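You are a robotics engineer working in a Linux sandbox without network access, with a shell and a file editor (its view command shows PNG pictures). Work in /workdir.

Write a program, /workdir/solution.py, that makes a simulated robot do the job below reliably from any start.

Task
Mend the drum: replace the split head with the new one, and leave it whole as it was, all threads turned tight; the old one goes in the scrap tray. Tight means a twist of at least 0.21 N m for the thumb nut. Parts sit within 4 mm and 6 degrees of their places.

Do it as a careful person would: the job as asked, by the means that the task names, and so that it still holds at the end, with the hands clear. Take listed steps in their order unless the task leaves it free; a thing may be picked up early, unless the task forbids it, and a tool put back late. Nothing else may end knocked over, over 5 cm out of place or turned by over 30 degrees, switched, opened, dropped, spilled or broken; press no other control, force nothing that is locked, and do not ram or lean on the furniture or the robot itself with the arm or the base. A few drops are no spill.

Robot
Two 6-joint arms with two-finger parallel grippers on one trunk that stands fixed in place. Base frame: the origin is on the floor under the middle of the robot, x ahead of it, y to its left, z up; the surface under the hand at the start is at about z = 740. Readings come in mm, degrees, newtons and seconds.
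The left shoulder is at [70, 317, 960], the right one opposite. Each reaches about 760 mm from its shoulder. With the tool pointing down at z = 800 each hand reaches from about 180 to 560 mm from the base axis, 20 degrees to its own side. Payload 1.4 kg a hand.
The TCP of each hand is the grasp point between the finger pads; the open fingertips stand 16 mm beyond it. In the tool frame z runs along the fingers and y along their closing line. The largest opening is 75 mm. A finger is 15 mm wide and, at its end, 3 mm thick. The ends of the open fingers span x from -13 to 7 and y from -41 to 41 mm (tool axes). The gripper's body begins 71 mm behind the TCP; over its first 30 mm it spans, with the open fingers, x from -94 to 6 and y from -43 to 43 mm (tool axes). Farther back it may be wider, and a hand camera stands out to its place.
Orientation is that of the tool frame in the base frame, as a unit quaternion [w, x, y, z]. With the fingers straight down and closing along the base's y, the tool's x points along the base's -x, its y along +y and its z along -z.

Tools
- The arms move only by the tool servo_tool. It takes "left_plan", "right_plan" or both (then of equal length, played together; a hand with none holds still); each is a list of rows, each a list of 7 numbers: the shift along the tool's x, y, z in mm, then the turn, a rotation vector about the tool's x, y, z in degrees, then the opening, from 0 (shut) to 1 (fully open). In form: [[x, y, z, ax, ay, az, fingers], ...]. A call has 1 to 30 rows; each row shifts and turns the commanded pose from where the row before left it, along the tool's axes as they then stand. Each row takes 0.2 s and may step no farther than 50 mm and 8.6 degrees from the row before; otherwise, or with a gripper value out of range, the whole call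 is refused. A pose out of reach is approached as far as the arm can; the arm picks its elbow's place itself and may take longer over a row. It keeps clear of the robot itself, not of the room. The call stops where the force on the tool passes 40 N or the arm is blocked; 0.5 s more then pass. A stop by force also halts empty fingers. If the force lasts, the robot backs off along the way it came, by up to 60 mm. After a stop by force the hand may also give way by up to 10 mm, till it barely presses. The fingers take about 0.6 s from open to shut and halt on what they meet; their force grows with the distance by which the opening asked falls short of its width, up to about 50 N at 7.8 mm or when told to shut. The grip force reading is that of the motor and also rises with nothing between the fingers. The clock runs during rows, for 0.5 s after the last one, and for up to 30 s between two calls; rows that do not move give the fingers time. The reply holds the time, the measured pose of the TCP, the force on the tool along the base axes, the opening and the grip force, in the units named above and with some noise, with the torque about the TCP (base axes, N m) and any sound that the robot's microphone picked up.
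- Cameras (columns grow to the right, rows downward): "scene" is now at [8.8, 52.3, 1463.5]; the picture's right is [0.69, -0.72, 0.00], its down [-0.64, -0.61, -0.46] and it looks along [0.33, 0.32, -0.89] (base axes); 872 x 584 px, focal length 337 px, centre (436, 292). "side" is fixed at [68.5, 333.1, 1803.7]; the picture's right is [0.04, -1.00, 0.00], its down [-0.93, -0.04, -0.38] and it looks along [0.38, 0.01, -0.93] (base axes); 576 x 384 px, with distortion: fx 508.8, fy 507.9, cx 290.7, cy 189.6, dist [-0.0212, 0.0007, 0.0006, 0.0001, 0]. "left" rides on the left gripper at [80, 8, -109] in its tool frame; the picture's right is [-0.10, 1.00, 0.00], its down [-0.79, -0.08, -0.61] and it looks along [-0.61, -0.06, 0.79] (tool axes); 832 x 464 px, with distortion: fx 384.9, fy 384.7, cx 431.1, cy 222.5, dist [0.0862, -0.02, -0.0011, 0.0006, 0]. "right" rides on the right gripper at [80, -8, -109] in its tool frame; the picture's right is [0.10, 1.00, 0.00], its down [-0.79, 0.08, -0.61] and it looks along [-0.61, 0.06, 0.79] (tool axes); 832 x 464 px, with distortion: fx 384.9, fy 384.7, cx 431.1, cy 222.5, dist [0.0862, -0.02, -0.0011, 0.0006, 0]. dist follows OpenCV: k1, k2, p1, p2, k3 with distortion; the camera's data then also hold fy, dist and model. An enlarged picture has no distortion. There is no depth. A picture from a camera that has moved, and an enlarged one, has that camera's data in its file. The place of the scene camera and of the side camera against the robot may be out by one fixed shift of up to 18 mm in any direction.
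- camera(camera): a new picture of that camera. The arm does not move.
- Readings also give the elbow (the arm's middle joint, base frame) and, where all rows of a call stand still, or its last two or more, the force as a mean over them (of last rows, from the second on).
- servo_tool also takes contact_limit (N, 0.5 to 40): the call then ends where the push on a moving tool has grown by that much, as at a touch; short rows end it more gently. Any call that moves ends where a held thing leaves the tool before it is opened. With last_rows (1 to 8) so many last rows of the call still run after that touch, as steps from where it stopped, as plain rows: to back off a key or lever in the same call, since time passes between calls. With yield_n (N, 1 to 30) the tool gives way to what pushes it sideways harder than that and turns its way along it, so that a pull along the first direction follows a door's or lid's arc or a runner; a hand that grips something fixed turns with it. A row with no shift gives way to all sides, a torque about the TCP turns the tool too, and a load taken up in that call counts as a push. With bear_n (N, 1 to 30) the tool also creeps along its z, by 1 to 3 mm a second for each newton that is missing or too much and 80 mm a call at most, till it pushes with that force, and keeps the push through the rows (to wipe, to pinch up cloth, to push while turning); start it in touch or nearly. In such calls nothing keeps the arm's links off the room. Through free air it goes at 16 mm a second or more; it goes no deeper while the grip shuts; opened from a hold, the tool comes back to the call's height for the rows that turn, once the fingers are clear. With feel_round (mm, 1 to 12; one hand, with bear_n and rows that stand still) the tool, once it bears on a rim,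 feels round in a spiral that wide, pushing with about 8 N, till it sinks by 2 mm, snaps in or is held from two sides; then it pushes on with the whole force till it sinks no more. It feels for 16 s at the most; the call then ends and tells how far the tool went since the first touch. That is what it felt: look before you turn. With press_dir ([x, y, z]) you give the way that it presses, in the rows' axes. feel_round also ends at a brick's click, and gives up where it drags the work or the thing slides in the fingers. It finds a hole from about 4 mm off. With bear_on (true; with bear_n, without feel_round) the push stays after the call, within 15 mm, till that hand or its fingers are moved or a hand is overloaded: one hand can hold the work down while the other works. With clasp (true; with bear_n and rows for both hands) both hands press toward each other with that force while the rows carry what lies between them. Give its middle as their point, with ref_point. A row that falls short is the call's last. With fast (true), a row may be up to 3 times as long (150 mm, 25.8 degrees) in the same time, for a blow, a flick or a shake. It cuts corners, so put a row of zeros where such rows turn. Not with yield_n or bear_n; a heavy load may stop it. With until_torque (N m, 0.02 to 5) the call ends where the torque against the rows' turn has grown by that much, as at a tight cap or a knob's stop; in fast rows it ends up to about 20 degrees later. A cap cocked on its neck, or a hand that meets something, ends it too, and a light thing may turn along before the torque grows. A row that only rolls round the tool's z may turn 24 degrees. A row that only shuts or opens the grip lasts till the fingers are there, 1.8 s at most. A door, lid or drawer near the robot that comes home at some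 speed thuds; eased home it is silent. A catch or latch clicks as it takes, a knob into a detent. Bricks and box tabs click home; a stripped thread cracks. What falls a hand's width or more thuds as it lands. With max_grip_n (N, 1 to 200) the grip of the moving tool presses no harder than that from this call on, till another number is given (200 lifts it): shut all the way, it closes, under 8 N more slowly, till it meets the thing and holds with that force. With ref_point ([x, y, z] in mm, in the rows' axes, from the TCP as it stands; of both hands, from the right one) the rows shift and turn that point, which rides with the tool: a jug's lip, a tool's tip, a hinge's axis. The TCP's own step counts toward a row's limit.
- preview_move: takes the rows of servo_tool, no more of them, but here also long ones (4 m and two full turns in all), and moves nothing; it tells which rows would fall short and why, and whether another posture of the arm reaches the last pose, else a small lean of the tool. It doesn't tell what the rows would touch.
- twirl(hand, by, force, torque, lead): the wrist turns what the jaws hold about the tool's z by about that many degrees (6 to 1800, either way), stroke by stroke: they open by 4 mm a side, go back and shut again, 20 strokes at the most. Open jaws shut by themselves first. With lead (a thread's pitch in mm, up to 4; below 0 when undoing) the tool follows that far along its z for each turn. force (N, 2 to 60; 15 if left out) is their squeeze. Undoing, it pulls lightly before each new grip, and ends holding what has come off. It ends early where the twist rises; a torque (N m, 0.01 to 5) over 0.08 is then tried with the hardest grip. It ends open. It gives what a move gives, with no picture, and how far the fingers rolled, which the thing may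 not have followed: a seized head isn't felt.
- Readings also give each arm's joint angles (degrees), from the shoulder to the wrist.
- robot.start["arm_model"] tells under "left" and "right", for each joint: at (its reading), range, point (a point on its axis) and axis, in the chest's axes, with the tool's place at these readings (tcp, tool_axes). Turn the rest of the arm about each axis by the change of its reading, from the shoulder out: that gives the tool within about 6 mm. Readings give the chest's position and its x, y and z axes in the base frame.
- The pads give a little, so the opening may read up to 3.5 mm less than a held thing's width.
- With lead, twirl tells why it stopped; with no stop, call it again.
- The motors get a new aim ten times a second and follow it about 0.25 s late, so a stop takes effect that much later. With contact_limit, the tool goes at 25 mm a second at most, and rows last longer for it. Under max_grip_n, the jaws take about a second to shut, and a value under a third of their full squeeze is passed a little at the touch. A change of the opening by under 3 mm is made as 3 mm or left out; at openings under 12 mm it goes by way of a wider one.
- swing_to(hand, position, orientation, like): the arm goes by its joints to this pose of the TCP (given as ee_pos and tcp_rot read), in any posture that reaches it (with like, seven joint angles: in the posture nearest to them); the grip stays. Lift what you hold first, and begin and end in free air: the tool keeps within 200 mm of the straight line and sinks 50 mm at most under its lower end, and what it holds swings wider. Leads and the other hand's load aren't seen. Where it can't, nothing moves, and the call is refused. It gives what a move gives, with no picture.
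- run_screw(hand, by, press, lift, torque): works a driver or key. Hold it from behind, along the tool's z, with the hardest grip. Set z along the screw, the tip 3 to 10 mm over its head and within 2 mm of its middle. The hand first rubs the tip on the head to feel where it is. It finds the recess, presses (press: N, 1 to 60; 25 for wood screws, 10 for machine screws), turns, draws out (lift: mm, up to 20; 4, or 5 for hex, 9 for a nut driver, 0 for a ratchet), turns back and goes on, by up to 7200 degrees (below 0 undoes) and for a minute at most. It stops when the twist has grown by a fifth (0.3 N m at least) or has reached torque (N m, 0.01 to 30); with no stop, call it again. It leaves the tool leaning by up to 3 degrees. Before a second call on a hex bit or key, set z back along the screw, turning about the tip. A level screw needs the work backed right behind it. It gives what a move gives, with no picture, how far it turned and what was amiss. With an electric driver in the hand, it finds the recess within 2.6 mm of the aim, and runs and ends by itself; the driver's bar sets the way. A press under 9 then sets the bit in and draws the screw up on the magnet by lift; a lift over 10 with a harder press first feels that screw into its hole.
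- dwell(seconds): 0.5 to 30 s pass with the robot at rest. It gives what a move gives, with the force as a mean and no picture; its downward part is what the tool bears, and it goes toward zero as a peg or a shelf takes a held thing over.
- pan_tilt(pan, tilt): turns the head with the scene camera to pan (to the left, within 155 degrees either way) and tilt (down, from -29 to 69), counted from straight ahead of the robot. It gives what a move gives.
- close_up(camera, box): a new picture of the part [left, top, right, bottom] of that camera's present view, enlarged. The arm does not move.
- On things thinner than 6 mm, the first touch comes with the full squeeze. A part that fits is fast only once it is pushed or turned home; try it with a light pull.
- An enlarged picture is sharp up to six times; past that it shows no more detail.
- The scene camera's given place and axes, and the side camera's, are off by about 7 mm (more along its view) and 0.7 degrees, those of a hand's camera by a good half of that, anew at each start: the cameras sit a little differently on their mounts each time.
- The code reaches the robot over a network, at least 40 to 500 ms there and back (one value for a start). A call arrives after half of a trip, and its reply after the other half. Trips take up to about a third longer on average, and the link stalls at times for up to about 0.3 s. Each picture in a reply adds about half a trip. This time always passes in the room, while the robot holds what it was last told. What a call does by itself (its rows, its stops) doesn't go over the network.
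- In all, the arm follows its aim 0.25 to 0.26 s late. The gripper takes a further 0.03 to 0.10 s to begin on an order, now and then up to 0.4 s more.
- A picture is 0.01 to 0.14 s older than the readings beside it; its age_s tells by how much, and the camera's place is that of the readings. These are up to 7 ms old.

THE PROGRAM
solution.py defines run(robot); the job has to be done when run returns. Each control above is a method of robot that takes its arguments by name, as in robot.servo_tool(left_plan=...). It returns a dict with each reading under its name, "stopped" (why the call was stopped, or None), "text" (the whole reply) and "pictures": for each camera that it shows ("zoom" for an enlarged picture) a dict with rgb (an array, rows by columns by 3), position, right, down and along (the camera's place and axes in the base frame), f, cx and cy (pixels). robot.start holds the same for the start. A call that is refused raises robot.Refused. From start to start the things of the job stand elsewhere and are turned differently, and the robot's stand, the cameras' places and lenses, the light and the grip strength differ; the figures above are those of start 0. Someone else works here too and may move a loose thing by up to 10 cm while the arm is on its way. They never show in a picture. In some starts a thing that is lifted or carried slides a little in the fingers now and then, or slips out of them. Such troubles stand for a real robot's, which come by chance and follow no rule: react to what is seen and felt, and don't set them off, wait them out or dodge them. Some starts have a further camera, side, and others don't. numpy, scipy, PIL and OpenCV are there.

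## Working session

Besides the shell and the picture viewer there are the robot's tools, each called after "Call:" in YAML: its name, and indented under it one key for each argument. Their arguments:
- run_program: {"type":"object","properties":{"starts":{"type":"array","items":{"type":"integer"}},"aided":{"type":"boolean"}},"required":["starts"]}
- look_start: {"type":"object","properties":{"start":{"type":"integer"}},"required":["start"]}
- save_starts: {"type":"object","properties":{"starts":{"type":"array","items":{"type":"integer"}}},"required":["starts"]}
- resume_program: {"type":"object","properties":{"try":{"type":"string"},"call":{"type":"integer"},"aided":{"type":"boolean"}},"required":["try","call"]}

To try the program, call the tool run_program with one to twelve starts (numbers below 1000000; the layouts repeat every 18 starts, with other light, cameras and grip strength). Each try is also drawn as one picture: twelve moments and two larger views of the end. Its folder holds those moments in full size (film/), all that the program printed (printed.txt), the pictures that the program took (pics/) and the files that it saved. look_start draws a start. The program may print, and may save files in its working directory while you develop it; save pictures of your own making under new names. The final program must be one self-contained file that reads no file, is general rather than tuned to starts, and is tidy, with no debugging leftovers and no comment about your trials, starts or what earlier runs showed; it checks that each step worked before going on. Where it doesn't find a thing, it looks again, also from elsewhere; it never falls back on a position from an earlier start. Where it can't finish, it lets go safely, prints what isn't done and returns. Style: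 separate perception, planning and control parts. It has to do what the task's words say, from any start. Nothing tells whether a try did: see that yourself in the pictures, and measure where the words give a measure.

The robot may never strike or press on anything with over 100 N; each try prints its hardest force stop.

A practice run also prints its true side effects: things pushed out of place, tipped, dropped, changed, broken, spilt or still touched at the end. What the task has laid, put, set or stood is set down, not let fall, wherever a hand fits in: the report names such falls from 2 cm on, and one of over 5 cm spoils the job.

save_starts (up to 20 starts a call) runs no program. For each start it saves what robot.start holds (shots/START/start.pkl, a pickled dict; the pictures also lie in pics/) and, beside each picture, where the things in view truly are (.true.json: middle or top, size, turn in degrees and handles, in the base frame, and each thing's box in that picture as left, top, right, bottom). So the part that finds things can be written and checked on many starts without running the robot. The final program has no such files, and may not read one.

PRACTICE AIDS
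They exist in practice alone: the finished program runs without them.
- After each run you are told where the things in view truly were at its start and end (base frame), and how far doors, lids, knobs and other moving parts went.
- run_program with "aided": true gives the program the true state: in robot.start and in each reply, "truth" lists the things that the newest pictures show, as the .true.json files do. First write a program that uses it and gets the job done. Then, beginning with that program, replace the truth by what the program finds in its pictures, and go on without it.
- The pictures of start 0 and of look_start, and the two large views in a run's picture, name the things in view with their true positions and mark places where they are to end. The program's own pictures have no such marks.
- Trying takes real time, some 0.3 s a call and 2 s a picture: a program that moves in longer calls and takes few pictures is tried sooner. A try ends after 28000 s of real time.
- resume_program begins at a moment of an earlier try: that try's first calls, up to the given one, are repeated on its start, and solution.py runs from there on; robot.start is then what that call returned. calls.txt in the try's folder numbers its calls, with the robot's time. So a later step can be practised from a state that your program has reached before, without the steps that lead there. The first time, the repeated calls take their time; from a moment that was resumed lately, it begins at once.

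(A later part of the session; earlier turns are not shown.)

```bash
cd /workdir && wc -l src/*.py dev/*.py && cat src/00_geometry.py src/10_edges.py
```

```text
   188 src/00_geometry.py
   291 src/10_edges.py
   210 src/20_shapes.py
   182 src/25_scene.py
    54 src/27_fallen.py
   120 src/30_estimate.py
   280 src/40_world.py
   262 src/45_plans.py
   224 src/50_arm.py
   140 src/60_eyes.py
   181 src/65_crew.py
   273 src/70_nuts.py
    84 src/75_hoop.py
   118 src/80_heads.py
   183 src/90_job.py
     9 dev/calls.py
    39 dev/devlib.py
    21 dev/e1.py
    19 dev/e10.py
    24 dev/e11.py
    22 dev/e12.py
    26 dev/e2.py
    18 dev/e3.py
    20 dev/e4.py
    44 dev/e5.py
    37 dev/e6.py
    32 dev/e7.py
    15 dev/e8.py
     7 dev/e9.py
    61 dev/explib.py
    64 dev/explib2.py
    63 dev/kin.py
    39 dev/lib3.py
    86 dev/lib4.py
    53 dev/mock.py
    21 dev/model0.py
    10 dev/mont.py
    18 dev/off.py
     6 dev/p1.py
    28 dev/p2.py
    27 dev/p3.py
     8 dev/p4.py
    17 dev/p5.py
     7 dev/p6.py
    13 dev/pic.py
    28 dev/r1.py
     7 dev/s1.py
    22 dev/s2.py
     6 dev/s3.py
     9 dev/s4.py
    30 dev/t1.py
    27 dev/t2.py
    34 dev/t3.py
    50 dev/t4.py
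    14 dev/t5.py
    50 dev/t6.py
    10 dev/t7.py
    47 dev/t8.py
    14 dev/t9.py
    21 dev/tools.py
    13 dev/track.py
   220 dev/vis.py
  4246 total
"""Replaces the split head of a small drum.

The scene camera finds the parts; the hands' cameras measure them again before every grip and, in doing so,
calibrate the arms. The thumb nuts and the hoop come off and are set down on the table, the split head goes in
the scrap tray, and the drum is put together with the new head and tightened crosswise.
"""

import collections
import itertools

import cv2
import numpy as np
from scipy.spatial.transform import Rotation

# ======================================================================================
# Geometry (mm and degrees; poses are 4 x 4 matrices)
# ======================================================================================

UP = np.array([0.0, 0.0, 1.0])


def unit(v):
    v = np.asarray(v, float)
    return v / np.linalg.norm(v)


def rotvec(v):
    return cv2.Rodrigues(np.radians(np.asarray(v, float)))[0]


def logrot(R):
    return Rotation.from_matrix(R).as_rotvec(degrees=True)


def ortho(R):
    u, _, vt = np.linalg.svd(R)
    return u @ vt


def pose(R, p):
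    T = np.eye(4)
    T[:3, :3], T[:3, 3] = R, p
    return T


def shift(x=0.0, y=0.0, z=0.0):
    return pose(np.eye(3), (x, y, z))


def turn(x=0.0, y=0.0, z=0.0):
    return pose(rotvec((x, y, z)), 0)


def upright(x, y, z, yaw=0.0):
    return pose(rotvec((0, 0, yaw)), (x, y, z))


def inv(T):
    return pose(T[:3, :3].T, -T[:3, :3].T @ T[:3, 3])


def apply(T, P):
    return np.asarray(P, float) @ T[:3, :3].T + T[:3, 3]


def twist(x):
    return pose(rotvec(x[3:6]), x[:3])


def untwist(T):
    return np.r_[T[:3, 3], logrot(T[:3, :3])]


def between(A, B, share):
    return A @ twist(share * untwist(inv(A) @ B))


def gentle_shares(count):
    """Shares of a way for so many rows, of which the first and the last are half as long."""
    speed = np.minimum(np.minimum(np.arange(count), np.arange(count)[::-1]) + 1, 2.0)
    return np.cumsum(speed) / speed.sum()


def heading(v):
    return np.degrees(np.arctan2(v[1], v[0]))


def direction(yaw):
    return np.array([np.cos(np.radians(yaw)), np.sin(np.radians(yaw)), 0.0])


def wrap(angle, period=360.0):
    return (angle + period / 2) % period - period / 2


def tilt_of(T):
    return np.degrees(np.arccos(np.clip(T[2, 2], -1, 1)))


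def levelled(T, z):
    return upright(T[0, 3], T[1, 3], z, heading(T[:, 0]))


def flat_distance(a, b):
    return float(np.hypot(a[0] - b[0], a[1] - b[1]))


def tool_turn(azimuth, lean=0.0, roll=0.0):
    """Fingers down with the camera on the side away from azimuth; lean tips the fingers toward azimuth."""
    return turn(z=azimuth) @ turn(y=-lean) @ turn(y=180) @ turn(z=roll)


def axis_rot(axis, angle):
    """Rotation matrices about a coordinate axis for an array of angles in radians."""
    angle = np.asarray(angle, float)
    R = np.zeros(angle.shape + (3, 3))
    i, j = (axis + 1) % 3, (axis + 2) % 3
    R[..., axis, axis] = 1
    R[..., i, i] = R[..., j, j] = np.cos(angle)
    R[..., j, i] = np.sin(angle)
    R[..., i, j] = -np.sin(angle)
    return R


class Kinematics:
    """Closed-form kinematics of one arm: a turntable, three parallel joints and a two-joint wrist.
    Joint values count from the posture with the upper arm upright and the hand pointing straight ahead."""

    ZERO = np.array([0, 0, 90, 0, 90, 0.0])

    def __init__(self, start, side):
        model = start["arm_model"][side]
        moving = [i for i, (lo, hi) in enumerate(model["range"]) if hi > lo]
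        chest = np.array(start["chest position"])
        T, points, axes = np.eye(4), [], []
        for i, zero in zip(moving, self.ZERO):
            point, axis = np.array(model["point"][i]) + chest, unit(model["axis"][i])
            points.append(apply(T, point))
            axes.append(T[:3, :3] @ axis)
            R = rotvec(axis * (zero - model["at"][i]))
            T = T @ pose(R, point - R @ point)
        tcp = apply(T, np.array(model["tcp"]) + chest)
        sign = np.sign([axes[i][k] for i, k in enumerate((2, 1, 1, 1, 2, 0))])
        ends = (np.array(model["range"])[moving] - self.ZERO[:, None]) * sign[:, None]
        self.lo, self.hi = ends.min(1), ends.max(1)
        plane = np.array([1.0, 0, 1])
        wrist = np.array([points[4][0], points[0][1], points[3][2]])
        self.base = np.array([points[0][0], points[0][1], points[1][2]])
        self.links = [(b - a) * plane for a, b in zip([self.base, *points[1:4]], [*points[1:4], wrist])]
        self.tool = pose(rotvec((0, 90, 0)), (tcp - wrist) * plane)

    def frames(self, q):
        """Shoulder, elbow, first wrist joint and wrist centre, and the tool's pose, for rows of joint values."""
        a = np.radians(q)
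        table = axis_rot(2, a[..., 0])
        points, p = [], self.base
        for i, link in enumerate(self.links):
            R = table @ axis_rot(1, a[..., 1:i + 1].sum(-1))
            p = p + R @ link
            points.append(p)
        T = np.zeros(a.shape[:-1] + (4, 4))
        T[..., :3, :3], T[..., :3, 3], T[..., 3, 3] = R @ axis_rot(2, a[..., 4]) @ axis_rot(0, a[..., 5]), p, 1
        return points, T @ self.tool

    def forward(self, q):
        return self.frames(q)[1]

    def inverse(self, T):
        """Elbow-up joint values for tool poses; not a number where the wrist is out of reach."""
        W = T @ inv(self.tool)
        p = W[..., :3, 3] - self.base
        q0 = np.arctan2(p[..., 1], p[..., 0])
        R = axis_rot(2, -q0) @ W[..., :3, :3]
        pitch = np.arctan2(-R[..., 2, 0], R[..., 0, 0])
        q4 = np.arcsin(np.clip(R[..., 1, 0], -1, 1))
        q5 = np.arctan2(-R[..., 1, 2], R[..., 1, 1])
        shoulder, upper, fore, hand = (complex(link[0], -link[2]) for link in self.links)
        goal = np.hypot(p[..., 0], p[..., 1]) - 1j * p[..., 2] - shoulder - hand * np.exp(1j * pitch)
        cos = (np.abs(goal) ** 2 - abs(upper) ** 2 - abs(fore) ** 2) / (2 * abs(upper) * abs(fore))
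        bend = np.arccos(np.where(np.abs(cos) <= 1, cos, np.nan))
        q2 = bend - np.angle(fore / upper)
        q1 = np.angle(goal / upper) - np.angle(abs(upper) + abs(fore) * np.exp(1j * bend))
        return wrap(np.degrees(np.stack([q0, q1, q2, pitch - q1 - q2, q4, q5], -1)))

    def margin(self, q):
        """Degrees to the nearest joint limit or to the stretched elbow; negative if out of reach."""
        room = np.minimum(np.minimum(q - self.lo, self.hi - q).min(-1), q[..., 2] + 62)
        return np.where(np.isnan(room), -90.0, room)


# ======================================================================================
# Perception: fitting the edges of known shapes to a picture
# ======================================================================================

class Picture:
    """One camera picture with its lens, prepared for edge searches."""

    def __init__(self, data):
        self.rgb = np.asarray(data["rgb"])
        self.h, self.w = self.rgb.shape[:2]
        self.f = np.array([data["f"], data.get("fy", data["f"])], float)
        self.c = np.array([data["cx"], data["cy"]], float) - 0.5
        self.dist = np.array(data.get("dist", np.zeros(5)), float)
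        self.pose = pose(ortho(np.column_stack([data["right"], data["down"], data["along"]])), data["position"])
        self.tone = cv2.GaussianBlur(np.log(self.rgb.astype(np.float32) + 40), (0, 0), 0.8)
        self.blocked = np.zeros((self.h, self.w), np.uint8)
        self._maps = {}

    def project(self, P):
        z = np.maximum(P[..., 2], 1.0)
        x, y = np.clip(P[..., 0] / z, -9, 9), np.clip(P[..., 1] / z, -9, 9)
        k1, k2, p1, p2 = self.dist[:4]
        r2 = np.minimum(x * x + y * y, 2.0)
        k = 1 + k1 * r2 + k2 * r2 * r2
        u = x * k + 2 * p1 * x * y + p2 * (r2 + 2 * x * x)
        v = y * k + 2 * p2 * x * y + p1 * (r2 + 2 * y * y)
        return np.stack([u, v], -1) * self.f + self.c

    def rays(self, px):
        K = np.array([[self.f[0], 0, self.c[0]], [0, self.f[1], self.c[1]], [0, 0, 1]])
        xy = cv2.undistortPoints(np.asarray(px, float).reshape(-1, 1, 2), K, self.dist)[:, 0]
        return np.column_stack([xy, np.ones(len(xy))])

    def block(self, points, grow=4):
        """Exclude the convex hull of camera-frame points from all searches."""
        hull = cv2.convexHull(np.rint(self.project(points)).astype(np.int32))
        cv2.fillConvexPoly(self.blocked, hull, 1)
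        cv2.polylines(self.blocked, [hull], True, 1, 2 * int(grow * self.f[0] / 385) + 1)

    def block_balls(self, centres, radii):
        for centre, radius in zip(centres, radii):
            if centre[2] > 2 * radius:
                u, v = np.rint(self.project(centre))
                cv2.circle(self.blocked, (int(u), int(v)), int(self.f[0] * radius / centre[2]), 1, -1)

    def box_round(self, centre, radius):
        """The part of the picture to enlarge for a ball in the camera's frame."""
        half = np.clip(self.f[0] * radius / max(centre[2], 1), self.h / 11, self.h / 2 - 1)
        u, v = np.clip(self.project(centre), half, [self.w - half, self.h - half])
        return [int(u - half), int(v - half), int(u + half), int(v + half)]

    def free(self, px, margin=3):
        ok = (px > margin).all(1) & (px[:, 0] < self.w - 1 - margin) & (px[:, 1] < self.h - 1 - margin)
        i = np.rint(px[ok]).astype(int)
        ok[ok] = self.blocked[i[:, 1], i[:, 0]] == 0
        return ok

    @staticmethod
    def sample(image, px):
        px = px.astype(np.float32)
        return cv2.remap(image, px[..., 0], px[..., 1], cv2.INTER_LINEAR, borderMode=cv2.BORDER_REPLICATE)

    def edge_profile(self, px, normal, signed, reach):
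        """Edge strength at whole-pixel steps along each normal; signed edges must brighten along it."""
        steps = np.arange(-reach - 1, reach + 2)
        line = px[:, None] + steps[None, :, None] * normal[:, None]
        side = 1.5 * normal[:, None, ::-1] * [1, -1]
        tone = sum(self.sample(self.tone, line + k * side) for k in (-1, 0, 1)) / 3
        g = (tone[:, 2:] - tone[:, :-2]) / 2
        return np.where(signed[:, None], np.maximum(g.mean(-1), 0), np.sqrt((g * g).mean(-1)))

    def edge_maps(self, cell):
        """Coarse maps of edge strength, one for each of 16 directions, tolerant to shifts of one cell."""
        if cell not in self._maps:
            grey = cv2.GaussianBlur(self.tone.mean(-1), (0, 0), 0.7)
            gx, gy = cv2.Sobel(grey, cv2.CV_32F, 1, 0) / 8, cv2.Sobel(grey, cv2.CV_32F, 0, 1) / 8
            size = np.hypot(gx, gy) + 1e-6
            strength = size / (size + 0.04) * (self.blocked == 0) * (size > 0.012)
            angle = np.arctan2(gy, gx) * np.float32(8 / np.pi)
            maps = []
            for k in range(16):
                m = strength * np.maximum(1.3 - np.abs(wrap(angle - k, 16)), 0).clip(0, 1)
                m = cv2.dilate(m.astype(np.float32), np.ones((cell | 1, cell | 1), np.uint8))
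                maps.append(cv2.GaussianBlur(m, (0, 0), cell / 2)[::cell, ::cell])
            self._maps[cell] = np.array(maps)
        return self._maps[cell]


def edge_rows(P, tangent, dark=None, tag=0):
    """Edge samples as rows: point, tangent, direction of the darker side (zero if unknown), tag."""
    out = np.zeros((len(P), 10))
    out[:, :3], out[:, 3:6], out[:, 9] = P, tangent, tag
    if dark is not None:
        out[:, 6:9] = dark
    return out


def moved_rows(T, rows):
    R = T[:3, :3].T
    return np.hstack([apply(T, rows[:, :3]), rows[:, 3:6] @ R, rows[:, 6:9] @ R, rows[:, 9:]])


def circle(r, z, step=3.0, dark=None, tag=0):
    """Samples of a level circle; dark is the (radial, vertical) direction of its darker side."""
    a = np.linspace(0, 2 * np.pi, max(8, int(2 * np.pi * r / step)), endpoint=False)
    out = np.column_stack([np.cos(a), np.sin(a), 0 * a])
    side = None if dark is None else dark[0] * out + dark[1] * UP
    return edge_rows(r * out + z * UP, np.column_stack([-out[:, 1], out[:, 0], 0 * a]), side, tag)


def polyline(points, step=2.0, dark=None, tag=0):
    points, rows = np.array(points, float), []
    for a, b in zip(points[:-1], points[1:]):
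        n = max(1, int(np.linalg.norm(b - a) / step))
        rows.append(edge_rows(a + ((np.arange(n) + 0.5) / n)[:, None] * (b - a), unit(b - a), dark, tag))
    return np.vstack(rows)


def outline(profile, eye, step=2.0, dark=0, tag=0, ends=(True, True)):
    """Silhouette of a convex turned body, given as (radius, height) from the bottom up; dark=1: darker inside."""
    profile = np.array(profile, float)
    d = np.diff(profile, axis=0)
    normals = np.vstack([[0, -1], np.column_stack([d[:, 1], -d[:, 0]]), [0, 1]])
    rows = [np.zeros((0, 10))]
    for i, (r, z) in enumerate(profile):
        if (i > 0 or ends[0]) and (i < len(profile) - 1 or ends[1]):
            c = circle(r, z, step, tag=tag)
            away = c[:, :2] @ eye[:2] / r - r
            facing = [n[0] * away + n[1] * (eye[2] - z) > 0 for n in normals[i:i + 2]]
            rows.append(c[facing[0] != facing[1]])
    for (r0, z0), (r1, z1), n in zip(profile[:-1], profile[1:], normals[1:-1]):
        cos = (r0 - n[1] * (eye[2] - z0) / n[0]) / max(np.hypot(*eye[:2]), 1e-6)
        if abs(cos) < 1:
            for way in (-1, 1):
                u = direction(heading(eye) + way * np.degrees(np.arccos(cos)))
                rows.append(polyline([r0 * u + z0 * UP, r1 * u + z1 * UP], step, tag=tag))
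    rows = np.vstack(rows)
    rows[:, 6:9] = dark * (profile[:, 1].mean() * UP - rows[:, :3]) / 10
    return rows


def behind_cylinder(P, eye, r, z0, z1, hollow=False):
    d = eye - P
    a = np.maximum((d[:, :2] ** 2).sum(1), 1e-9)
    b = (P[:, :2] * d[:, :2]).sum(1) / a
    disc = b * b - ((P[:, :2] ** 2).sum(1) - r * r) / a
    root = np.sqrt(np.maximum(disc, 0))
    t0, t1 = -b - root, -b + root
    dz = np.where(np.abs(d[:, 2]) < 1e-6, 1e-6, d[:, 2])
    s0, s1 = (z0 - P[:, 2]) / dz, (z1 - P[:, 2]) / dz
    s0, s1 = np.maximum(np.minimum(s0, s1), 0), np.minimum(np.maximum(s0, s1), 1)
    if hollow:
        return (disc > 0) & (((t0 > s0) & (t0 < s1)) | ((t1 > s0) & (t1 < s1)))
    return (disc > 0) & (np.maximum(t0, s0) < np.minimum(t1, s1))


def behind_box(P, eye, lo, hi):
    d = np.where(np.abs(eye - P) < 1e-6, 1e-6, eye - P)
    s0, s1 = (lo - P) / d, (hi - P) / d
    return np.maximum(np.minimum(s0, s1).max(1), 0) < np.minimum(np.maximum(s0, s1).min(1), 1)


def visible_edges(pic, shape, T, others=()):
    """Unhidden edge samples of a shape at T; others are (shape, pose) in the way, all in the camera's frame."""
    eye = inv(T)[:3, 3]
    rows = shape.edges(eye)
    P = apply(T, rows[:, :3])
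    rows = rows[pic.free(pic.project(P)) & (P[:, 2] > 25)]
    rows = rows[~shape.hides(rows[:, :3], eye)]
    for other, at in others:
        rows = rows[~other.hides(apply(inv(at) @ T, rows[:, :3]), inv(at)[:3, 3])]
    P = apply(T, rows[:, :3])
    px = pic.project(P)
    tangent = pic.project(P + 0.1 * rows[:, 3:6] @ T[:3, :3].T) - px
    normal = tangent[:, ::-1] * [1, -1] / np.maximum(np.linalg.norm(tangent, axis=1, keepdims=True), 1e-9)
    toward_dark = ((pic.project(P + 0.1 * rows[:, 6:9] @ T[:3, :3].T) - px) * normal).sum(1)
    normal[toward_dark > 0] *= -1
    return rows, px, normal, rows[:, 6:9].any(1)


def match_edges(pic, px, normal, signed, reach):
    """For each sample the offset of the likeliest edge along its normal, and a weight from 0 to 1."""
    g = pic.edge_profile(px, normal, signed, reach + 1)
    left, mid, right = g[:, :-2], g[:, 1:-1], g[:, 2:]
    steps = np.arange(-reach, reach + 1)
    strength = np.where((mid >= left) & (mid > right) & (mid > 0.012), mid / (mid + 0.04), 0)
    best = np.argmax(strength * np.exp(-(steps / (0.9 * reach)) ** 2), axis=1)
    i = np.arange(len(px))
    a, b, c = left[i, best], mid[i, best], right[i, best]
    return steps[best] + np.clip(0.5 * (a - c) / np.minimum(a - 2 * b + c, -1e-9), -0.5, 0.5), strength[i, best]


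def edge_jacobian(pic, T, points, px, normal):
    P = apply(T, points)
    grad = np.column_stack([((pic.project(P + 0.05 * axis) - px) * normal).sum(1) / 0.05 for axis in T[:3, :3].T])
    return np.hstack([grad, np.cross(points, grad) * np.pi / 180])


class Fit:
    """A fitted pose with its information matrix and how well each edge sample was matched."""

    def __init__(self, T, info=None, tags=(), hits=(), surprise=0.0):
        self.T, self.surprise = T, surprise
        self.info = np.zeros((6, 6)) if info is None else info
        self.tags, self.hits = np.asarray(tags), np.asarray(hits)
        self.count, self.found = len(self.hits), float(self.hits.sum())
        self.support = self.found / max(self.count, 1)
        self.merit = self.found / (self.count + 15) * np.exp(-surprise / 400)
        self.evidence = (self.found - 0.2 * self.count) * np.exp(-surprise / 400)

    def holds(self, least):
        """Whether enough of the shape's edges were found, and near enough to where they were expected."""
        return self.support > least and self.found > 12 and self.surprise < 40


def refine(pic, shape, T, prior, prior_info, reaches, others=()):
    """Robust Gauss-Newton fit of a pose to the picture's edges, held by a prior."""
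    for reach in reaches:
        rows, px, normal, signed = visible_edges(pic, shape, T, others)
        if len(rows) < 8:
            return Fit(T)
        offset, strength = match_edges(pic, px, normal, signed, reach)
        J = edge_jacobian(pic, T, rows[:, :3], px, normal)
        x, off = np.zeros(6), untwist(inv(prior) @ T)
        scale = max(0.8, reach / 4)
        for widen in (2.0, 1.4, 1.0, 1.0):
            w = strength / (1 + ((offset - J @ x) / (scale * widen)) ** 2) ** 2 / (1.5 * scale) ** 2
            info = J.T @ (J * w[:, None])
            x = np.linalg.solve(info + prior_info, J.T @ (w * offset) - prior_info @ off)
        T = T @ twist(x)
    hits = strength * np.exp(-((offset - J @ x) / 1.5) ** 2)
    return Fit(T, info, rows[:, 9], hits, (off + x) @ prior_info @ (off + x))


def best_shifts(pic, shape, T, radius, cell, others):
    """(score, samples, pose) for the two shifts of the shape's picture, within radius pixels, that match best."""
    rows, px, normal, signed = visible_edges(pic, shape, T, others)
    if len(rows) < 8:
        return []
    n = int(radius / cell) + 1
    maps = np.pad(pic.edge_maps(cell), ((0, 0), (n + 1, n + 1), (n + 1, n + 1)))
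    way = np.rint(np.arctan2(normal[:, 1], normal[:, 0]) * 8 / np.pi).astype(int) % 16
    score = np.zeros((2 * n + 1, 2 * n + 1), np.float32)
    for (u, v), k, one_way in zip(np.rint(px / cell).astype(int) + 1, way, signed):
        window = np.s_[v:v + 2 * n + 1, u:u + 2 * n + 1]
        score += maps[k][window] if one_way else 0.6 * np.maximum(maps[k][window], maps[k - 8][window])
    peaks = np.argwhere(score >= cv2.dilate(score, np.ones((5, 5), np.uint8)))
    peaks = peaks[np.argsort(-score[peaks[:, 0], peaks[:, 1]])[:2]]
    middle, distance = px.mean(0), np.linalg.norm(apply(T, rows[:, :3].mean(0)))
    out = []
    for v, u in peaks:
        a, b = (unit(r) for r in pic.rays([middle, middle + cell * np.array([u - n, v - n])]))
        out.append((score[v, u], len(rows), shift(*(distance * (b - a))) @ T))
    return out


def locate(pic, shape, guess, cov, others=()):
    """The pose of a shape in the camera's frame, searched as widely as the guess's covariance asks for."""
    prior_info = np.linalg.inv(cov)
    rows, px, normal, _ = visible_edges(pic, shape, guess, others)
    if len(rows) < 8:
        return Fit(guess)
    J = edge_jacobian(pic, guess, rows[:, :3], px, normal)
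    spread = np.sqrt(np.percentile(((J @ cov) * J).sum(1), 90))
    fits = [refine(pic, shape, guess, guess, prior_info, reaches, others) for reaches in ((10, 7, 5, 3, 3), (4, 3, 3))]
    if spread > 3:
        rng = np.random.default_rng(0)
        draws = rng.multivariate_normal(np.zeros(6), cov, int(np.clip(spread, 6, 30)))
        cell = int(np.clip(spread / 3, 2, 5))
        starts = []
        for x in [np.zeros(6), *draws]:
            starts += best_shifts(pic, shape, guess @ twist(x), min(3 * spread, 150), cell, others)
        starts.sort(key=lambda start: -start[0] / (start[1] + 15))
        reaches = (12, 9, 6, 4, 3, 3) if cell > 3 else (6, 4, 3, 3)
        fits += [refine(pic, shape, T, guess, prior_info, reaches, others) for _, _, T in starts[:6]]
    best = max(fits, key=lambda fit: fit.merit)
    return refine(pic, shape, best.T, guess, prior_info, (4, 3, 3), others)


def locate_held(pic, shape, guess, sigma, others=()):
    """Like locate, for a thing that has mostly stayed as it was but may have slid or turned by much more."""
    best = None
    for scale in (0.35, 1.0, 3.0):
        fit = locate(pic, shape, guess, np.diag(np.square(scale * np.array(sigma))), others)
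        if best is None or fit.evidence > best.evidence + 0.25 * abs(best.evidence):
            best = fit
        if scale >= 1 and best.support > 0.4:
            break
    return best
```

```bash
cd /workdir && cat src/20_shapes.py src/25_scene.py src/27_fallen.py
```

```text
# ======================================================================================
# Perception: the shapes of the parts
# ======================================================================================

TABLE = 740.0
PLATE = np.array([(-60, -410, 870), (152, 410, 895.0)])  # corners of the robot's shoulder plate
ROD_CIRCLE, ROD_TOP = 99.0, 86.0
HEAD_SEAT, HOOP_SEAT, NUT_SEAT = 60.8, 68.8, 71.8       # undersides of the parts above the table
SHELL_RADIUS, SHELL_TOP = 76.0, 74.8
HEAD_RADIUS, HEAD_HEIGHT = 84.5, 16.0
HOOP_WALL, HOOP_HEIGHT, EAR_REACH = 82.6, 24.0, 109.0
NUT_HEIGHT, KNOB_RADIUS, KNOB_FOOT = 37.2, 14.1, 23.3
THREAD = 6.5                                            # mm, and so turns, from a nut's seat to where it comes free
NEW_HEAD_LEVEL = 31.0                                   # underside of the new head on its rest
TRAY_HALF, TRAY_FLOOR, TRAY_HEIGHT = 115.0, 4.0, 30.0
LEAFLET_HEIGHT = 270.0
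RIM, FLANGE, EAR, KNOB, BARREL, FILM, RING, ROD, LUG, SHELL = range(10)
QUARTERS = [turn(z=90 * i) for i in range(4)]
RING_TILTS = {0: 1, 8: 6, 16: 12, 24: 16, 32: 20, 40: 24}   # ways to lie: a tilt, and in how many directions it is tried


class Group:
    """Shapes that move as one; the muted ones only hide the others."""

    def __init__(self, parts, muted=()):
        self.parts, self.muted = list(parts), list(muted)

    def edges(self, eye):
        return np.vstack([moved_rows(T, shape.edges(apply(inv(T), eye))) for shape, T in self.parts])

    def hides(self, P, eye):
        hidden = np.zeros(len(P), bool)
        for shape, T in self.parts + self.muted:
            hidden |= shape.hides(apply(inv(T), P), apply(inv(T), eye))
        return hidden


class Nut:
    """Thumb nut; the origin is the middle of the barrel's open end."""

    radius, height = KNOB_RADIUS, NUT_HEIGHT
    rim = np.vstack([circle(r, z, 12)[:, :3] for r, z in ((6.6, 0), (KNOB_RADIUS, KNOB_FOOT), (KNOB_RADIUS, NUT_HEIGHT - 1))])
    tilts, spins = {0: 1, 45: 8, 80: 16, 130: 8, 180: 1}, (0,)

    def edges(self, eye):
        r = KNOB_RADIUS
        knob = [(r - 1, KNOB_FOOT), (r, KNOB_FOOT + 1), (r, NUT_HEIGHT - 2.1), (r - 2.1, NUT_HEIGHT)]
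        return np.vstack([outline(knob, eye, 1.5, dark=1, tag=KNOB),
                          outline([(6.6, 0), (6.6, KNOB_FOOT)], eye, 0.8, tag=BARREL, ends=(True, False))])

    def hides(self, P, eye):
        return (behind_cylinder(P, eye, 13.2, KNOB_FOOT + 0.5, NUT_HEIGHT - 1.5)
                | behind_cylinder(P, eye, 6.2, 0.3, KNOB_FOOT))


class RodTip:
    """The end of a rod that stands out over the hoop; the origin is the middle of its flat top."""

    def edges(self, eye):
        return np.vstack([outline([(2.95, -13), (2.95, -1.1), (2, 0)], eye, 0.5, tag=ROD, ends=(False, False)),
                          circle(2, 0, 0.3, tag=ROD)])

    def hides(self, P, eye):
        return np.zeros(len(P), bool)


class Hoop:
    """Hoop with four ears; the origin is the middle of its underside."""

    radius, height = EAR_REACH - 8, HOOP_HEIGHT
    rim = np.vstack([circle(89, 0, 25)[:, :3], [EAR_REACH * direction(90 * i) for i in range(4)]])
    tilts, spins = RING_TILTS, range(0, 90, 6)

    def __init__(self):
        ear = polyline([(89, -10, 3), (109, -10, 3), (109, 10, 3), (89, 10, 3)], tag=EAR)
        self.rows = np.vstack([circle(81.1, HOOP_HEIGHT, dark=(1, 0), tag=RIM),
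                               circle(84.1, HOOP_HEIGHT, dark=(-1, 0), tag=RIM),
                               circle(89, 3, 5, tag=FLANGE), circle(89, 0, 5, tag=FLANGE),
                               *(moved_rows(T, ear) for T in QUARTERS)])

    def edges(self, eye):
        return self.rows

    def hides(self, P, eye):
        hidden = np.zeros(len(P), bool)
        for r, z0, z1 in ((81.6, 0, 23.5), (83.6, 0, 23.5), (86, 0.4, 2.6), (88.4, 0.4, 2.6)):
            hidden |= behind_cylinder(P, eye, r, z0, z1, hollow=True)
        for T in QUARTERS:
            hidden |= behind_box(apply(T, P), apply(T, eye), (85, -9.6, 0.4), (108.6, 9.6, 2.6))
        return hidden


class Head:
    """Drum head: a film over a ring; the origin is the middle of the ring's underside."""

    radius, height, rim = HEAD_RADIUS, HEAD_HEIGHT, circle(HEAD_RADIUS, 0, 25)[:, :3]
    tilts, spins = RING_TILTS, (0,)

    def __init__(self):
        self.rows = np.vstack([circle(78.9, HEAD_HEIGHT, dark=(1, -1), tag=FILM),
                               circle(HEAD_RADIUS, 8, 4, tag=RING), circle(HEAD_RADIUS, 0, 4, tag=RING)])

    def edges(self, eye):
        return self.rows

    def hides(self, P, eye):
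        return behind_cylinder(P, eye, 78.4, 1, HEAD_HEIGHT - 0.3) | behind_cylinder(P, eye, 84, 0.3, 7.7)


class Shell:
    """Drum shell with its foot, lugs and rods; the origin is on the table under its middle."""

    radius, height = ROD_CIRCLE + KNOB_RADIUS, NUT_SEAT + NUT_HEIGHT

    def edges(self, eye):
        rows = [circle(84, 0, 5, dark=(-1, 0), tag=SHELL)]
        for T in QUARTERS:
            at = T @ shift(ROD_CIRCLE)
            rows.append(moved_rows(at, outline([(3, 46), (3, ROD_TOP)], apply(inv(at), eye), tag=ROD, ends=(False, True))))
        return np.vstack(rows)

    def hides(self, P, eye):
        hidden = behind_cylinder(P, eye, 75.5, 0, 74.5) | behind_cylinder(P, eye, 83.5, 0.3, 5)
        for T in QUARTERS:
            hidden |= behind_box(apply(T, P), apply(T, eye), (76, -6.5, 24), (105, 6.5, 44))
        return hidden


class Tray:
    """Square tray; the origin is on the table under its middle."""

    radius, height = 1.42 * TRAY_HALF, TRAY_HEIGHT

    def __init__(self):
        def square(half, z):
            return [moved_rows(T, polyline([(half, -half, z), (half, half, z)], 5)) for T in QUARTERS]
        self.rows = np.vstack(square(TRAY_HALF, TRAY_HEIGHT) + square(TRAY_HALF, 0) + square(TRAY_HALF - 5, TRAY_FLOOR))

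    def edges(self, eye):
        return self.rows

    def hides(self, P, eye):
        lo, hi = (TRAY_HALF - 4.5, 0.5 - TRAY_HALF, 0.3), (TRAY_HALF - 0.5, TRAY_HALF - 0.5, TRAY_HEIGHT - 0.5)
        return np.any([behind_box(apply(T, P), apply(T, eye), lo, hi) for T in QUARTERS], 0)


class Fingers:
    """Both fingers at an opening, in the tool's frame."""

    SECTIONS = ((16, -5, 2.7), (1.5, -18, 5.2), (-11, -27, 7.4), (-48, -62, 22.4), (-62, -94, 22.8))  # z, -x end, thickness

    def __init__(self, width):
        self.half = width / 2

    def edges(self, eye):
        rows = []
        for s in (-1, 1):
            back = [(6, s * (self.half + t), z) for z, _, t in self.SECTIONS[:4]]
            face = [(x, s * self.half, z) for z, x in ((16, 6), (16, -5), (1.5, -18))]
            rows += [polyline(back, 1.0, dark=(0, -s, 0)), polyline(face, 1.5, dark=(0, s, 0)),
                     polyline([(6, s * self.half, 16), back[0]], 0.4, dark=(0, 0, -1), tag=1)]
        return np.vstack(rows)

    def hides(self, P, eye):
        return np.zeros(len(P), bool)

    def hulls(self):
        """Convex pieces that together hold the fingers and the gripper's body."""
        out = [np.array([(x, y, z) for x in (6, -94) for y in (-62, 62) for z in (-61, -85)], float)]
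        for s in (-1, 1):
            corners = [[(x, s * (self.half + y), z) for x in (6, x0) for y in (0, t)] for z, x0, t in self.SECTIONS]
            out += [np.array(a + b, float) for a, b in zip(corners[:-1], corners[1:])]
        return out


class Block:
    """An upright cylinder that is only kept clear of."""

    def __init__(self, radius, height):
        self.radius, self.height = radius, height


def middle_of(shape, T):
    return apply(T, shape.height / 2 * UP)


def rested(shape, T, z):
    """A part's pose, raised or lowered until its lowest point is at a height."""
    return shift(z=z - apply(T, shape.rim)[:, 2].min()) @ T


def rod_pose(i, height=0.0):
    return QUARTERS[i] @ shift(ROD_CIRCLE, 0, height)


NUT, ROD_TIP, HOOP, HEAD, BARE_SHELL, TRAY = Nut(), RodTip(), Hoop(), Head(), Shell(), Tray()
NUTS = ("first nut", "second nut", "third nut", "fourth nut")
SHAPES = {"drum": BARE_SHELL, "tray": TRAY, "old head": HEAD, "new head": HEAD, "hoop": HOOP, **dict.fromkeys(NUTS, NUT),
          "rest": Block(71, NEW_HEAD_LEVEL + HEAD_HEIGHT), "hoop's place": Block(HOOP.radius, HOOP.height)}
SEATS = {"old head": shift(z=HEAD_SEAT), "new head": shift(z=HEAD_SEAT), "hoop": shift(z=HOOP_SEAT),
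         **{name: rod_pose(i, NUT_SEAT) for i, name in enumerate(NUTS)}}
AS_FOUND = {name: T for name, T in SEATS.items() if name != "new head"}


def drum_shape(fitted, muted=()):
    """The shell with the parts that are on it, given as their poses by name."""
    parts = [(BARE_SHELL, np.eye(4))] + [(SHAPES[name], T) for name, T in fitted.items()]
    return Group([part for part in parts if part[0] not in muted], [part for part in parts if part[0] in muted])


# ======================================================================================
# Perception: a first survey of the table from the head camera
# ======================================================================================

class TopView:
    """A picture redrawn as seen from straight above, true to scale at one height over the table."""

    CELL, CORNER, CELLS = 4.0, np.array([100.0, -750.0]), (240, 430)
    GRID = CORNER + CELL * np.indices(CELLS).transpose(1, 2, 0)

    def __init__(self, pic, camera, height):
        P = apply(inv(camera), np.dstack([self.GRID, np.full(self.CELLS, TABLE + height)]))
        px = pic.project(P)
        self.seen = pic.free(px.reshape(-1, 2)).reshape(self.CELLS) & (P[..., 2] > 25)
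        rgb = np.log(pic.sample(pic.rgb, px).astype(np.float32) + 15)
        self.light = rgb.mean(-1)
        self.grain = cv2.medianBlur(np.abs(self.light - cv2.medianBlur(self.light, 5)), 5)
        self.blue = cv2.medianBlur(rgb[..., 2] - rgb[..., 0], 3)
        self.green = rgb[..., 1] - np.maximum(rgb[..., 0], rgb[..., 2])

    @classmethod
    def ring(cls, image, inner, outer):
        """Mean of an image over a ring round each cell."""
        n = int(outer / cls.CELL)
        r = cls.CELL * np.hypot(*np.mgrid[-n:n + 1, -n:n + 1])
        kernel = ((r >= inner) & (r <= outer)).astype(np.float32)
        return cv2.filter2D(image.astype(np.float32), -1, kernel / kernel.sum(), borderType=cv2.BORDER_CONSTANT)

    @classmethod
    def beside(cls, image, offset):
        return np.roll(image, tuple(-np.rint(offset[:2] / cls.CELL).astype(int)), (0, 1))

    @classmethod
    def peaks(cls, score, least, count=3):
        score = cv2.GaussianBlur(score.astype(np.float32), (0, 0), 0.7)
        top = np.argwhere((score >= cv2.dilate(score, np.ones((21, 21), np.uint8))) & (score > least))
        return [tuple(i) for i in top[np.argsort(-score[top[:, 0], top[:, 1]])[:count]]]

    @classmethod
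    def distance(cls, point):
        return np.linalg.norm(cls.GRID - point[:2], axis=-1)

    @classmethod
    def lookup(cls, image, P):
        i = np.clip(np.rint((np.asarray(P)[..., :2] - cls.CORNER) / cls.CELL).astype(int), 0, np.array(cls.CELLS) - 1)
        return image[i[..., 0], i[..., 1]]


def head_picture(data):
    """A picture from the head camera without the shoulder plate."""
    pic = Picture(data)
    corners = [(x, y, PLATE[1, 2]) for x in (20, PLATE[1, 0] + 10) for y in PLATE[:, 1]]
    pic.block(apply(inv(pic.pose), corners))
    return pic


def glare_box(pic):
    """The box round a large washed-out patch, which an enlarged picture exposes better; None if there is none."""
    glare = (cv2.GaussianBlur(pic.rgb[..., :2].min(-1), (0, 0), 2) > 240) & (pic.blocked == 0)
    glare = cv2.morphologyEx(glare.astype(np.uint8), cv2.MORPH_OPEN, np.ones((11, 11), np.uint8))
    _, _, stats, middles = cv2.connectedComponentsWithStats(glare)
    for (x, y, w, h, area), middle in zip(stats[1:], middles[1:]):
        if area > 0.04 * glare.size and np.abs(middle / [pic.w, pic.h] - 0.5).max() < 0.25:
            return [int(v) for v in (x, y, x + w, y + h)]
    return None


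def best_level_fit(pic, camera, shape, guesses, sigma):
    """The best edge fit of a level shape near any of the guessed poses: (pose in the base frame, support)."""
    fits = [locate(pic, shape, inv(camera) @ T, np.diag(np.square(sigma))) for T in guesses]
    if not fits:
        return None, 0.0
    best = max(fits, key=lambda fit: fit.merit)
    return camera @ best.T, best.support


def find_drum(pic, camera):
    """Four dark knobs round a bright film."""
    view = TopView(pic, camera, NUT_SEAT + 30)
    bright = np.percentile(view.light[view.seen], 90)
    dark = np.clip((bright - view.light - 0.3) / 0.7, 0, 1) * view.seen
    knob, film = TopView.ring(dark, 0, 10), TopView.ring((1 - dark) * view.seen, 45, 72)
    yaws = np.arange(0, 90, 3.0)
    scores = np.array([np.min([TopView.beside(knob, ROD_CIRCLE * direction(yaw + 90 * i)) for i in range(4)], 0)
                       for yaw in yaws])
    score = (scores.max(0) - TopView.ring(dark, 88, 110)) * film
    guesses = [upright(*TopView.GRID[i], TABLE, yaws[scores[(..., *i)].argmax()]) for i in TopView.peaks(score, 0.1, 4)]
    T, support = best_level_fit(pic, camera, drum_shape(AS_FOUND), guesses, (5, 5, 1, 0.3, 0.3, 3))
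    note('drum', support, [score[i] for i in TopView.peaks(score, 0.2)])  #DBG
    return T if support > 0.38 else None


class Colours:
    """Sorts the cells of top views by their colour against that of the wood round the drum."""

    def __init__(self, pic, camera, drum):
        view = TopView(pic, camera, 0)
        near = view.seen & (np.abs(TopView.distance(drum[:3, 3]) - 190) < 50)
        near &= (view.light > np.median(view.light[near]) - 0.1) & (view.green < 0.1)
        self.light, self.blue, self.grain = (np.median(image[near]) for image in (view.light, view.blue, view.grain))

    def wood(self, view):
        return (view.seen & (np.abs(view.blue - self.blue + 0.09) < 0.22) & (view.green < 0.03)
                & (view.grain < 2.5 * self.grain + 0.02) & (np.abs(view.light - self.light + 0.1) < 0.4))

    def white(self, view):
        return view.seen & (view.blue > self.blue + 0.13) & (view.light > self.light - 0.25)

    @staticmethod
    def green(view):
        return view.seen & (view.green > 0.15)


def find_new_head(pic, camera, colours, drum):
    """A white disc with wood round it."""
    view = TopView(pic, camera, NEW_HEAD_LEVEL + HEAD_HEIGHT)
    white = colours.white(view)
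    score = (TopView.ring(white, 0, 74) - TopView.ring(white, 92, 112)) * (TopView.distance(drum[:3, 3]) > 150)
    guesses = [upright(*TopView.GRID[i], TABLE + NEW_HEAD_LEVEL) for i in TopView.peaks(score, 0.6, 2)]
    T, support = best_level_fit(pic, camera, HEAD, guesses, (6, 6, 1, 0.3, 0.3, 0.1))
    note('head', support, [score[i] for i in TopView.peaks(score, 0.3)])  #DBG
    return T if support > 0.2 else None


def find_tray(pic, camera, colours):
    """A green square on the wood; a part of it may be hidden."""
    view = TopView(pic, camera, TRAY_HEIGHT - 8)
    green, wood = colours.green(view).astype(np.float32), colours.wood(view).astype(np.float32)
    offsets = TopView.CELL * np.mgrid[-52:53, -52:53].transpose(1, 2, 0)
    yaws, scores = np.arange(0, 90, 3.0), []
    for yaw in yaws:
        edge = np.abs(offsets @ rotvec((0, 0, yaw))[:2, :2]).max(-1) - TRAY_HALF
        inside, round_it = (edge < 0).astype(np.float32), ((edge > 0) & (edge < 25)).astype(np.float32)
        scores.append((cv2.filter2D(green - wood, -1, inside) + cv2.filter2D(0.3 * wood - green, -1, round_it)) / inside.sum())
    scores = np.array(scores)
    guesses = [upright(*TopView.GRID[i], TABLE, yaws[scores[(..., *i)].argmax()])
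               for i in TopView.peaks(scores.max(0), 0.25, 2)]
    T, support = best_level_fit(pic, camera, TRAY, guesses, (6, 6, 1, 0.3, 0.3, 3))
    note('tray', support, [scores.max(0)[i] for i in TopView.peaks(scores.max(0), 0.1)])  #DBG
    return T if support > 0.2 else None


def largest_patch(mask, least):
    """The largest connected part of a mask, without its parts that are narrower than least mm."""
    size = int(least / TopView.CELL) | 1
    mask = cv2.morphologyEx(mask.astype(np.uint8), cv2.MORPH_OPEN, cv2.getStructuringElement(cv2.MORPH_ELLIPSE, (size, size)))
    count, labels, stats, _ = cv2.connectedComponentsWithStats(mask)
    return labels == 1 + np.argmax(stats[1:, cv2.CC_STAT_AREA]) if count > 1 else mask > 0


def convex_patch(mask):
    filled = np.zeros(mask.shape, np.uint8)
    if mask.any():
        cv2.fillConvexPoly(filled, cv2.convexHull(cv2.findNonZero(mask.astype(np.uint8))), 1)
    return filled > 0


def distance_from(mask):
    return TopView.CELL * np.minimum(cv2.distanceTransform((~mask).astype(np.uint8), cv2.DIST_L2, 5), 500)


def map_table(pic, camera, colours, round_things):
    """Masks of the table top, bare or behind the known things, and of the leaflet, the large pale patch on it."""
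    view = TopView(pic, camera, 0)
    table = largest_patch((distance_from(colours.green(view)) < 12) | colours.wood(view), 20)
    known = np.zeros(TopView.CELLS, bool)
    for T, radius, height in round_things:
        for z in np.linspace(0, height, 4):
            scale = (camera[2, 3] - TABLE) / (camera[2, 3] - TABLE - z)
            known |= TopView.distance(camera[:3, 3] + scale * (T[:3, 3] - camera[:3, 3])) < radius * scale
    whole = convex_patch(table)
    pale = whole & ~table & ~known & (distance_from(colours.white(view)) < 50)
    strange = distance_from(whole & (table | known)) > 12
    return whole & (distance_from(strange) > 12), convex_patch(largest_patch(pale, 60))


def table_outline(table):
    """Mask of the smallest rectangle round a table that is seen in part."""
    corners = cv2.boxPoints(cv2.minAreaRect(cv2.findNonZero(table.astype(np.uint8))))
    return cv2.fillConvexPoly(np.zeros(table.shape, np.uint8), np.rint(corners).astype(np.int32), 1) > 0


# ======================================================================================
# Perception: parts that have fallen or been moved
# ======================================================================================

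class FallenSearch:
    """Searches one picture for a part that may lie in any way, on any of a few levels."""

    LEVELS = (2.0, NEW_HEAD_LEVEL, HEAD_SEAT + 14)

    def __init__(self, pic, camera, shape, ground, others):
        self.pic, self.camera, self.shape, self.ground, self.others = pic, camera, shape, ground, others
        self.attitudes = [rested(shape, turn(z=360 * k / count) @ turn(y=tilt) @ shift(z=-shape.height / 2), 0)
                          for tilt, count in shape.tilts.items() for k in range(count)]

    def guesses(self, near, radius):
        """(score, pose) for each attitude where its edges match best within a radius of a point, the best first."""
        eye, back, out = self.camera[:3, 3], inv(self.camera), []
        scale = self.pic.f[0] / np.linalg.norm(near - eye)
        cell = int(np.clip(max(2.5 * scale, radius * scale / 40), 2, 8))
        for attitude, level in itertools.product(self.attitudes, self.LEVELS):
            height = TABLE + level + middle_of(self.shape, attitude)[2]
            at = eye + (near - eye) * (height - eye[2]) / (near[2] - eye[2])
            if level > 5 and max(self.ground(at + radius * s * direction(a)) for a in range(0, 360, 30) for s in (0, 0.5, 1)) < level - 8:
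                continue
            T = shift(at[0], at[1], TABLE + level) @ attitude
            for score, count, S in best_shifts(self.pic, self.shape, back @ T, radius * scale, cell, ()):
                ray = middle_of(self.shape, self.camera @ S) - eye
                middle = eye + ray * (height - eye[2]) / ray[2]
                if ray[2] < 0 and (level < 5 or abs(self.ground(middle) - level) < 8):
                    out.append((score - 0.2 * count, shift(*(middle - at)) @ T))
        return sorted(out, key=lambda guess: -guess[0])

    def refined(self, T, reaches):
        """(fit, pose); the part may turn about its middle and hardly rise."""
        middle = shift(*middle_of(self.shape, T))
        prior, tipping = inv(self.camera) @ middle, 2 if abs(T[2, 2]) > 0.999 else 8
        fit = refine(self.pic, Group([(self.shape, inv(middle) @ T)]), prior, prior,
                     np.diag(1 / np.square([10, 10, 4, tipping, tipping, 10])), reaches, self.others)
        return fit, self.camera @ fit.T @ inv(middle) @ T

    def best(self, near, radius):
        """The best (fit, pose) within a radius of a point."""
        def strongest(fits):
            return max(fits, key=lambda pair: pair[0].evidence, default=(Fit(np.eye(4)), np.eye(4)))

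        places = []
        for _, T in self.guesses(near, radius):
            middle = middle_of(self.shape, T)
            if len(places) < 3 and all(np.linalg.norm(middle - place) > 30 for place in places):
                places.append(middle)
        _, T = strongest([self.refined(T, (10, 7, 5, 3, 3)) for place in places for _, T in self.guesses(place, 25)[:12]])
        return strongest([self.refined(T @ turn(z=spin), (8, 5, 3, 3)) for spin in self.shape.spins])
```

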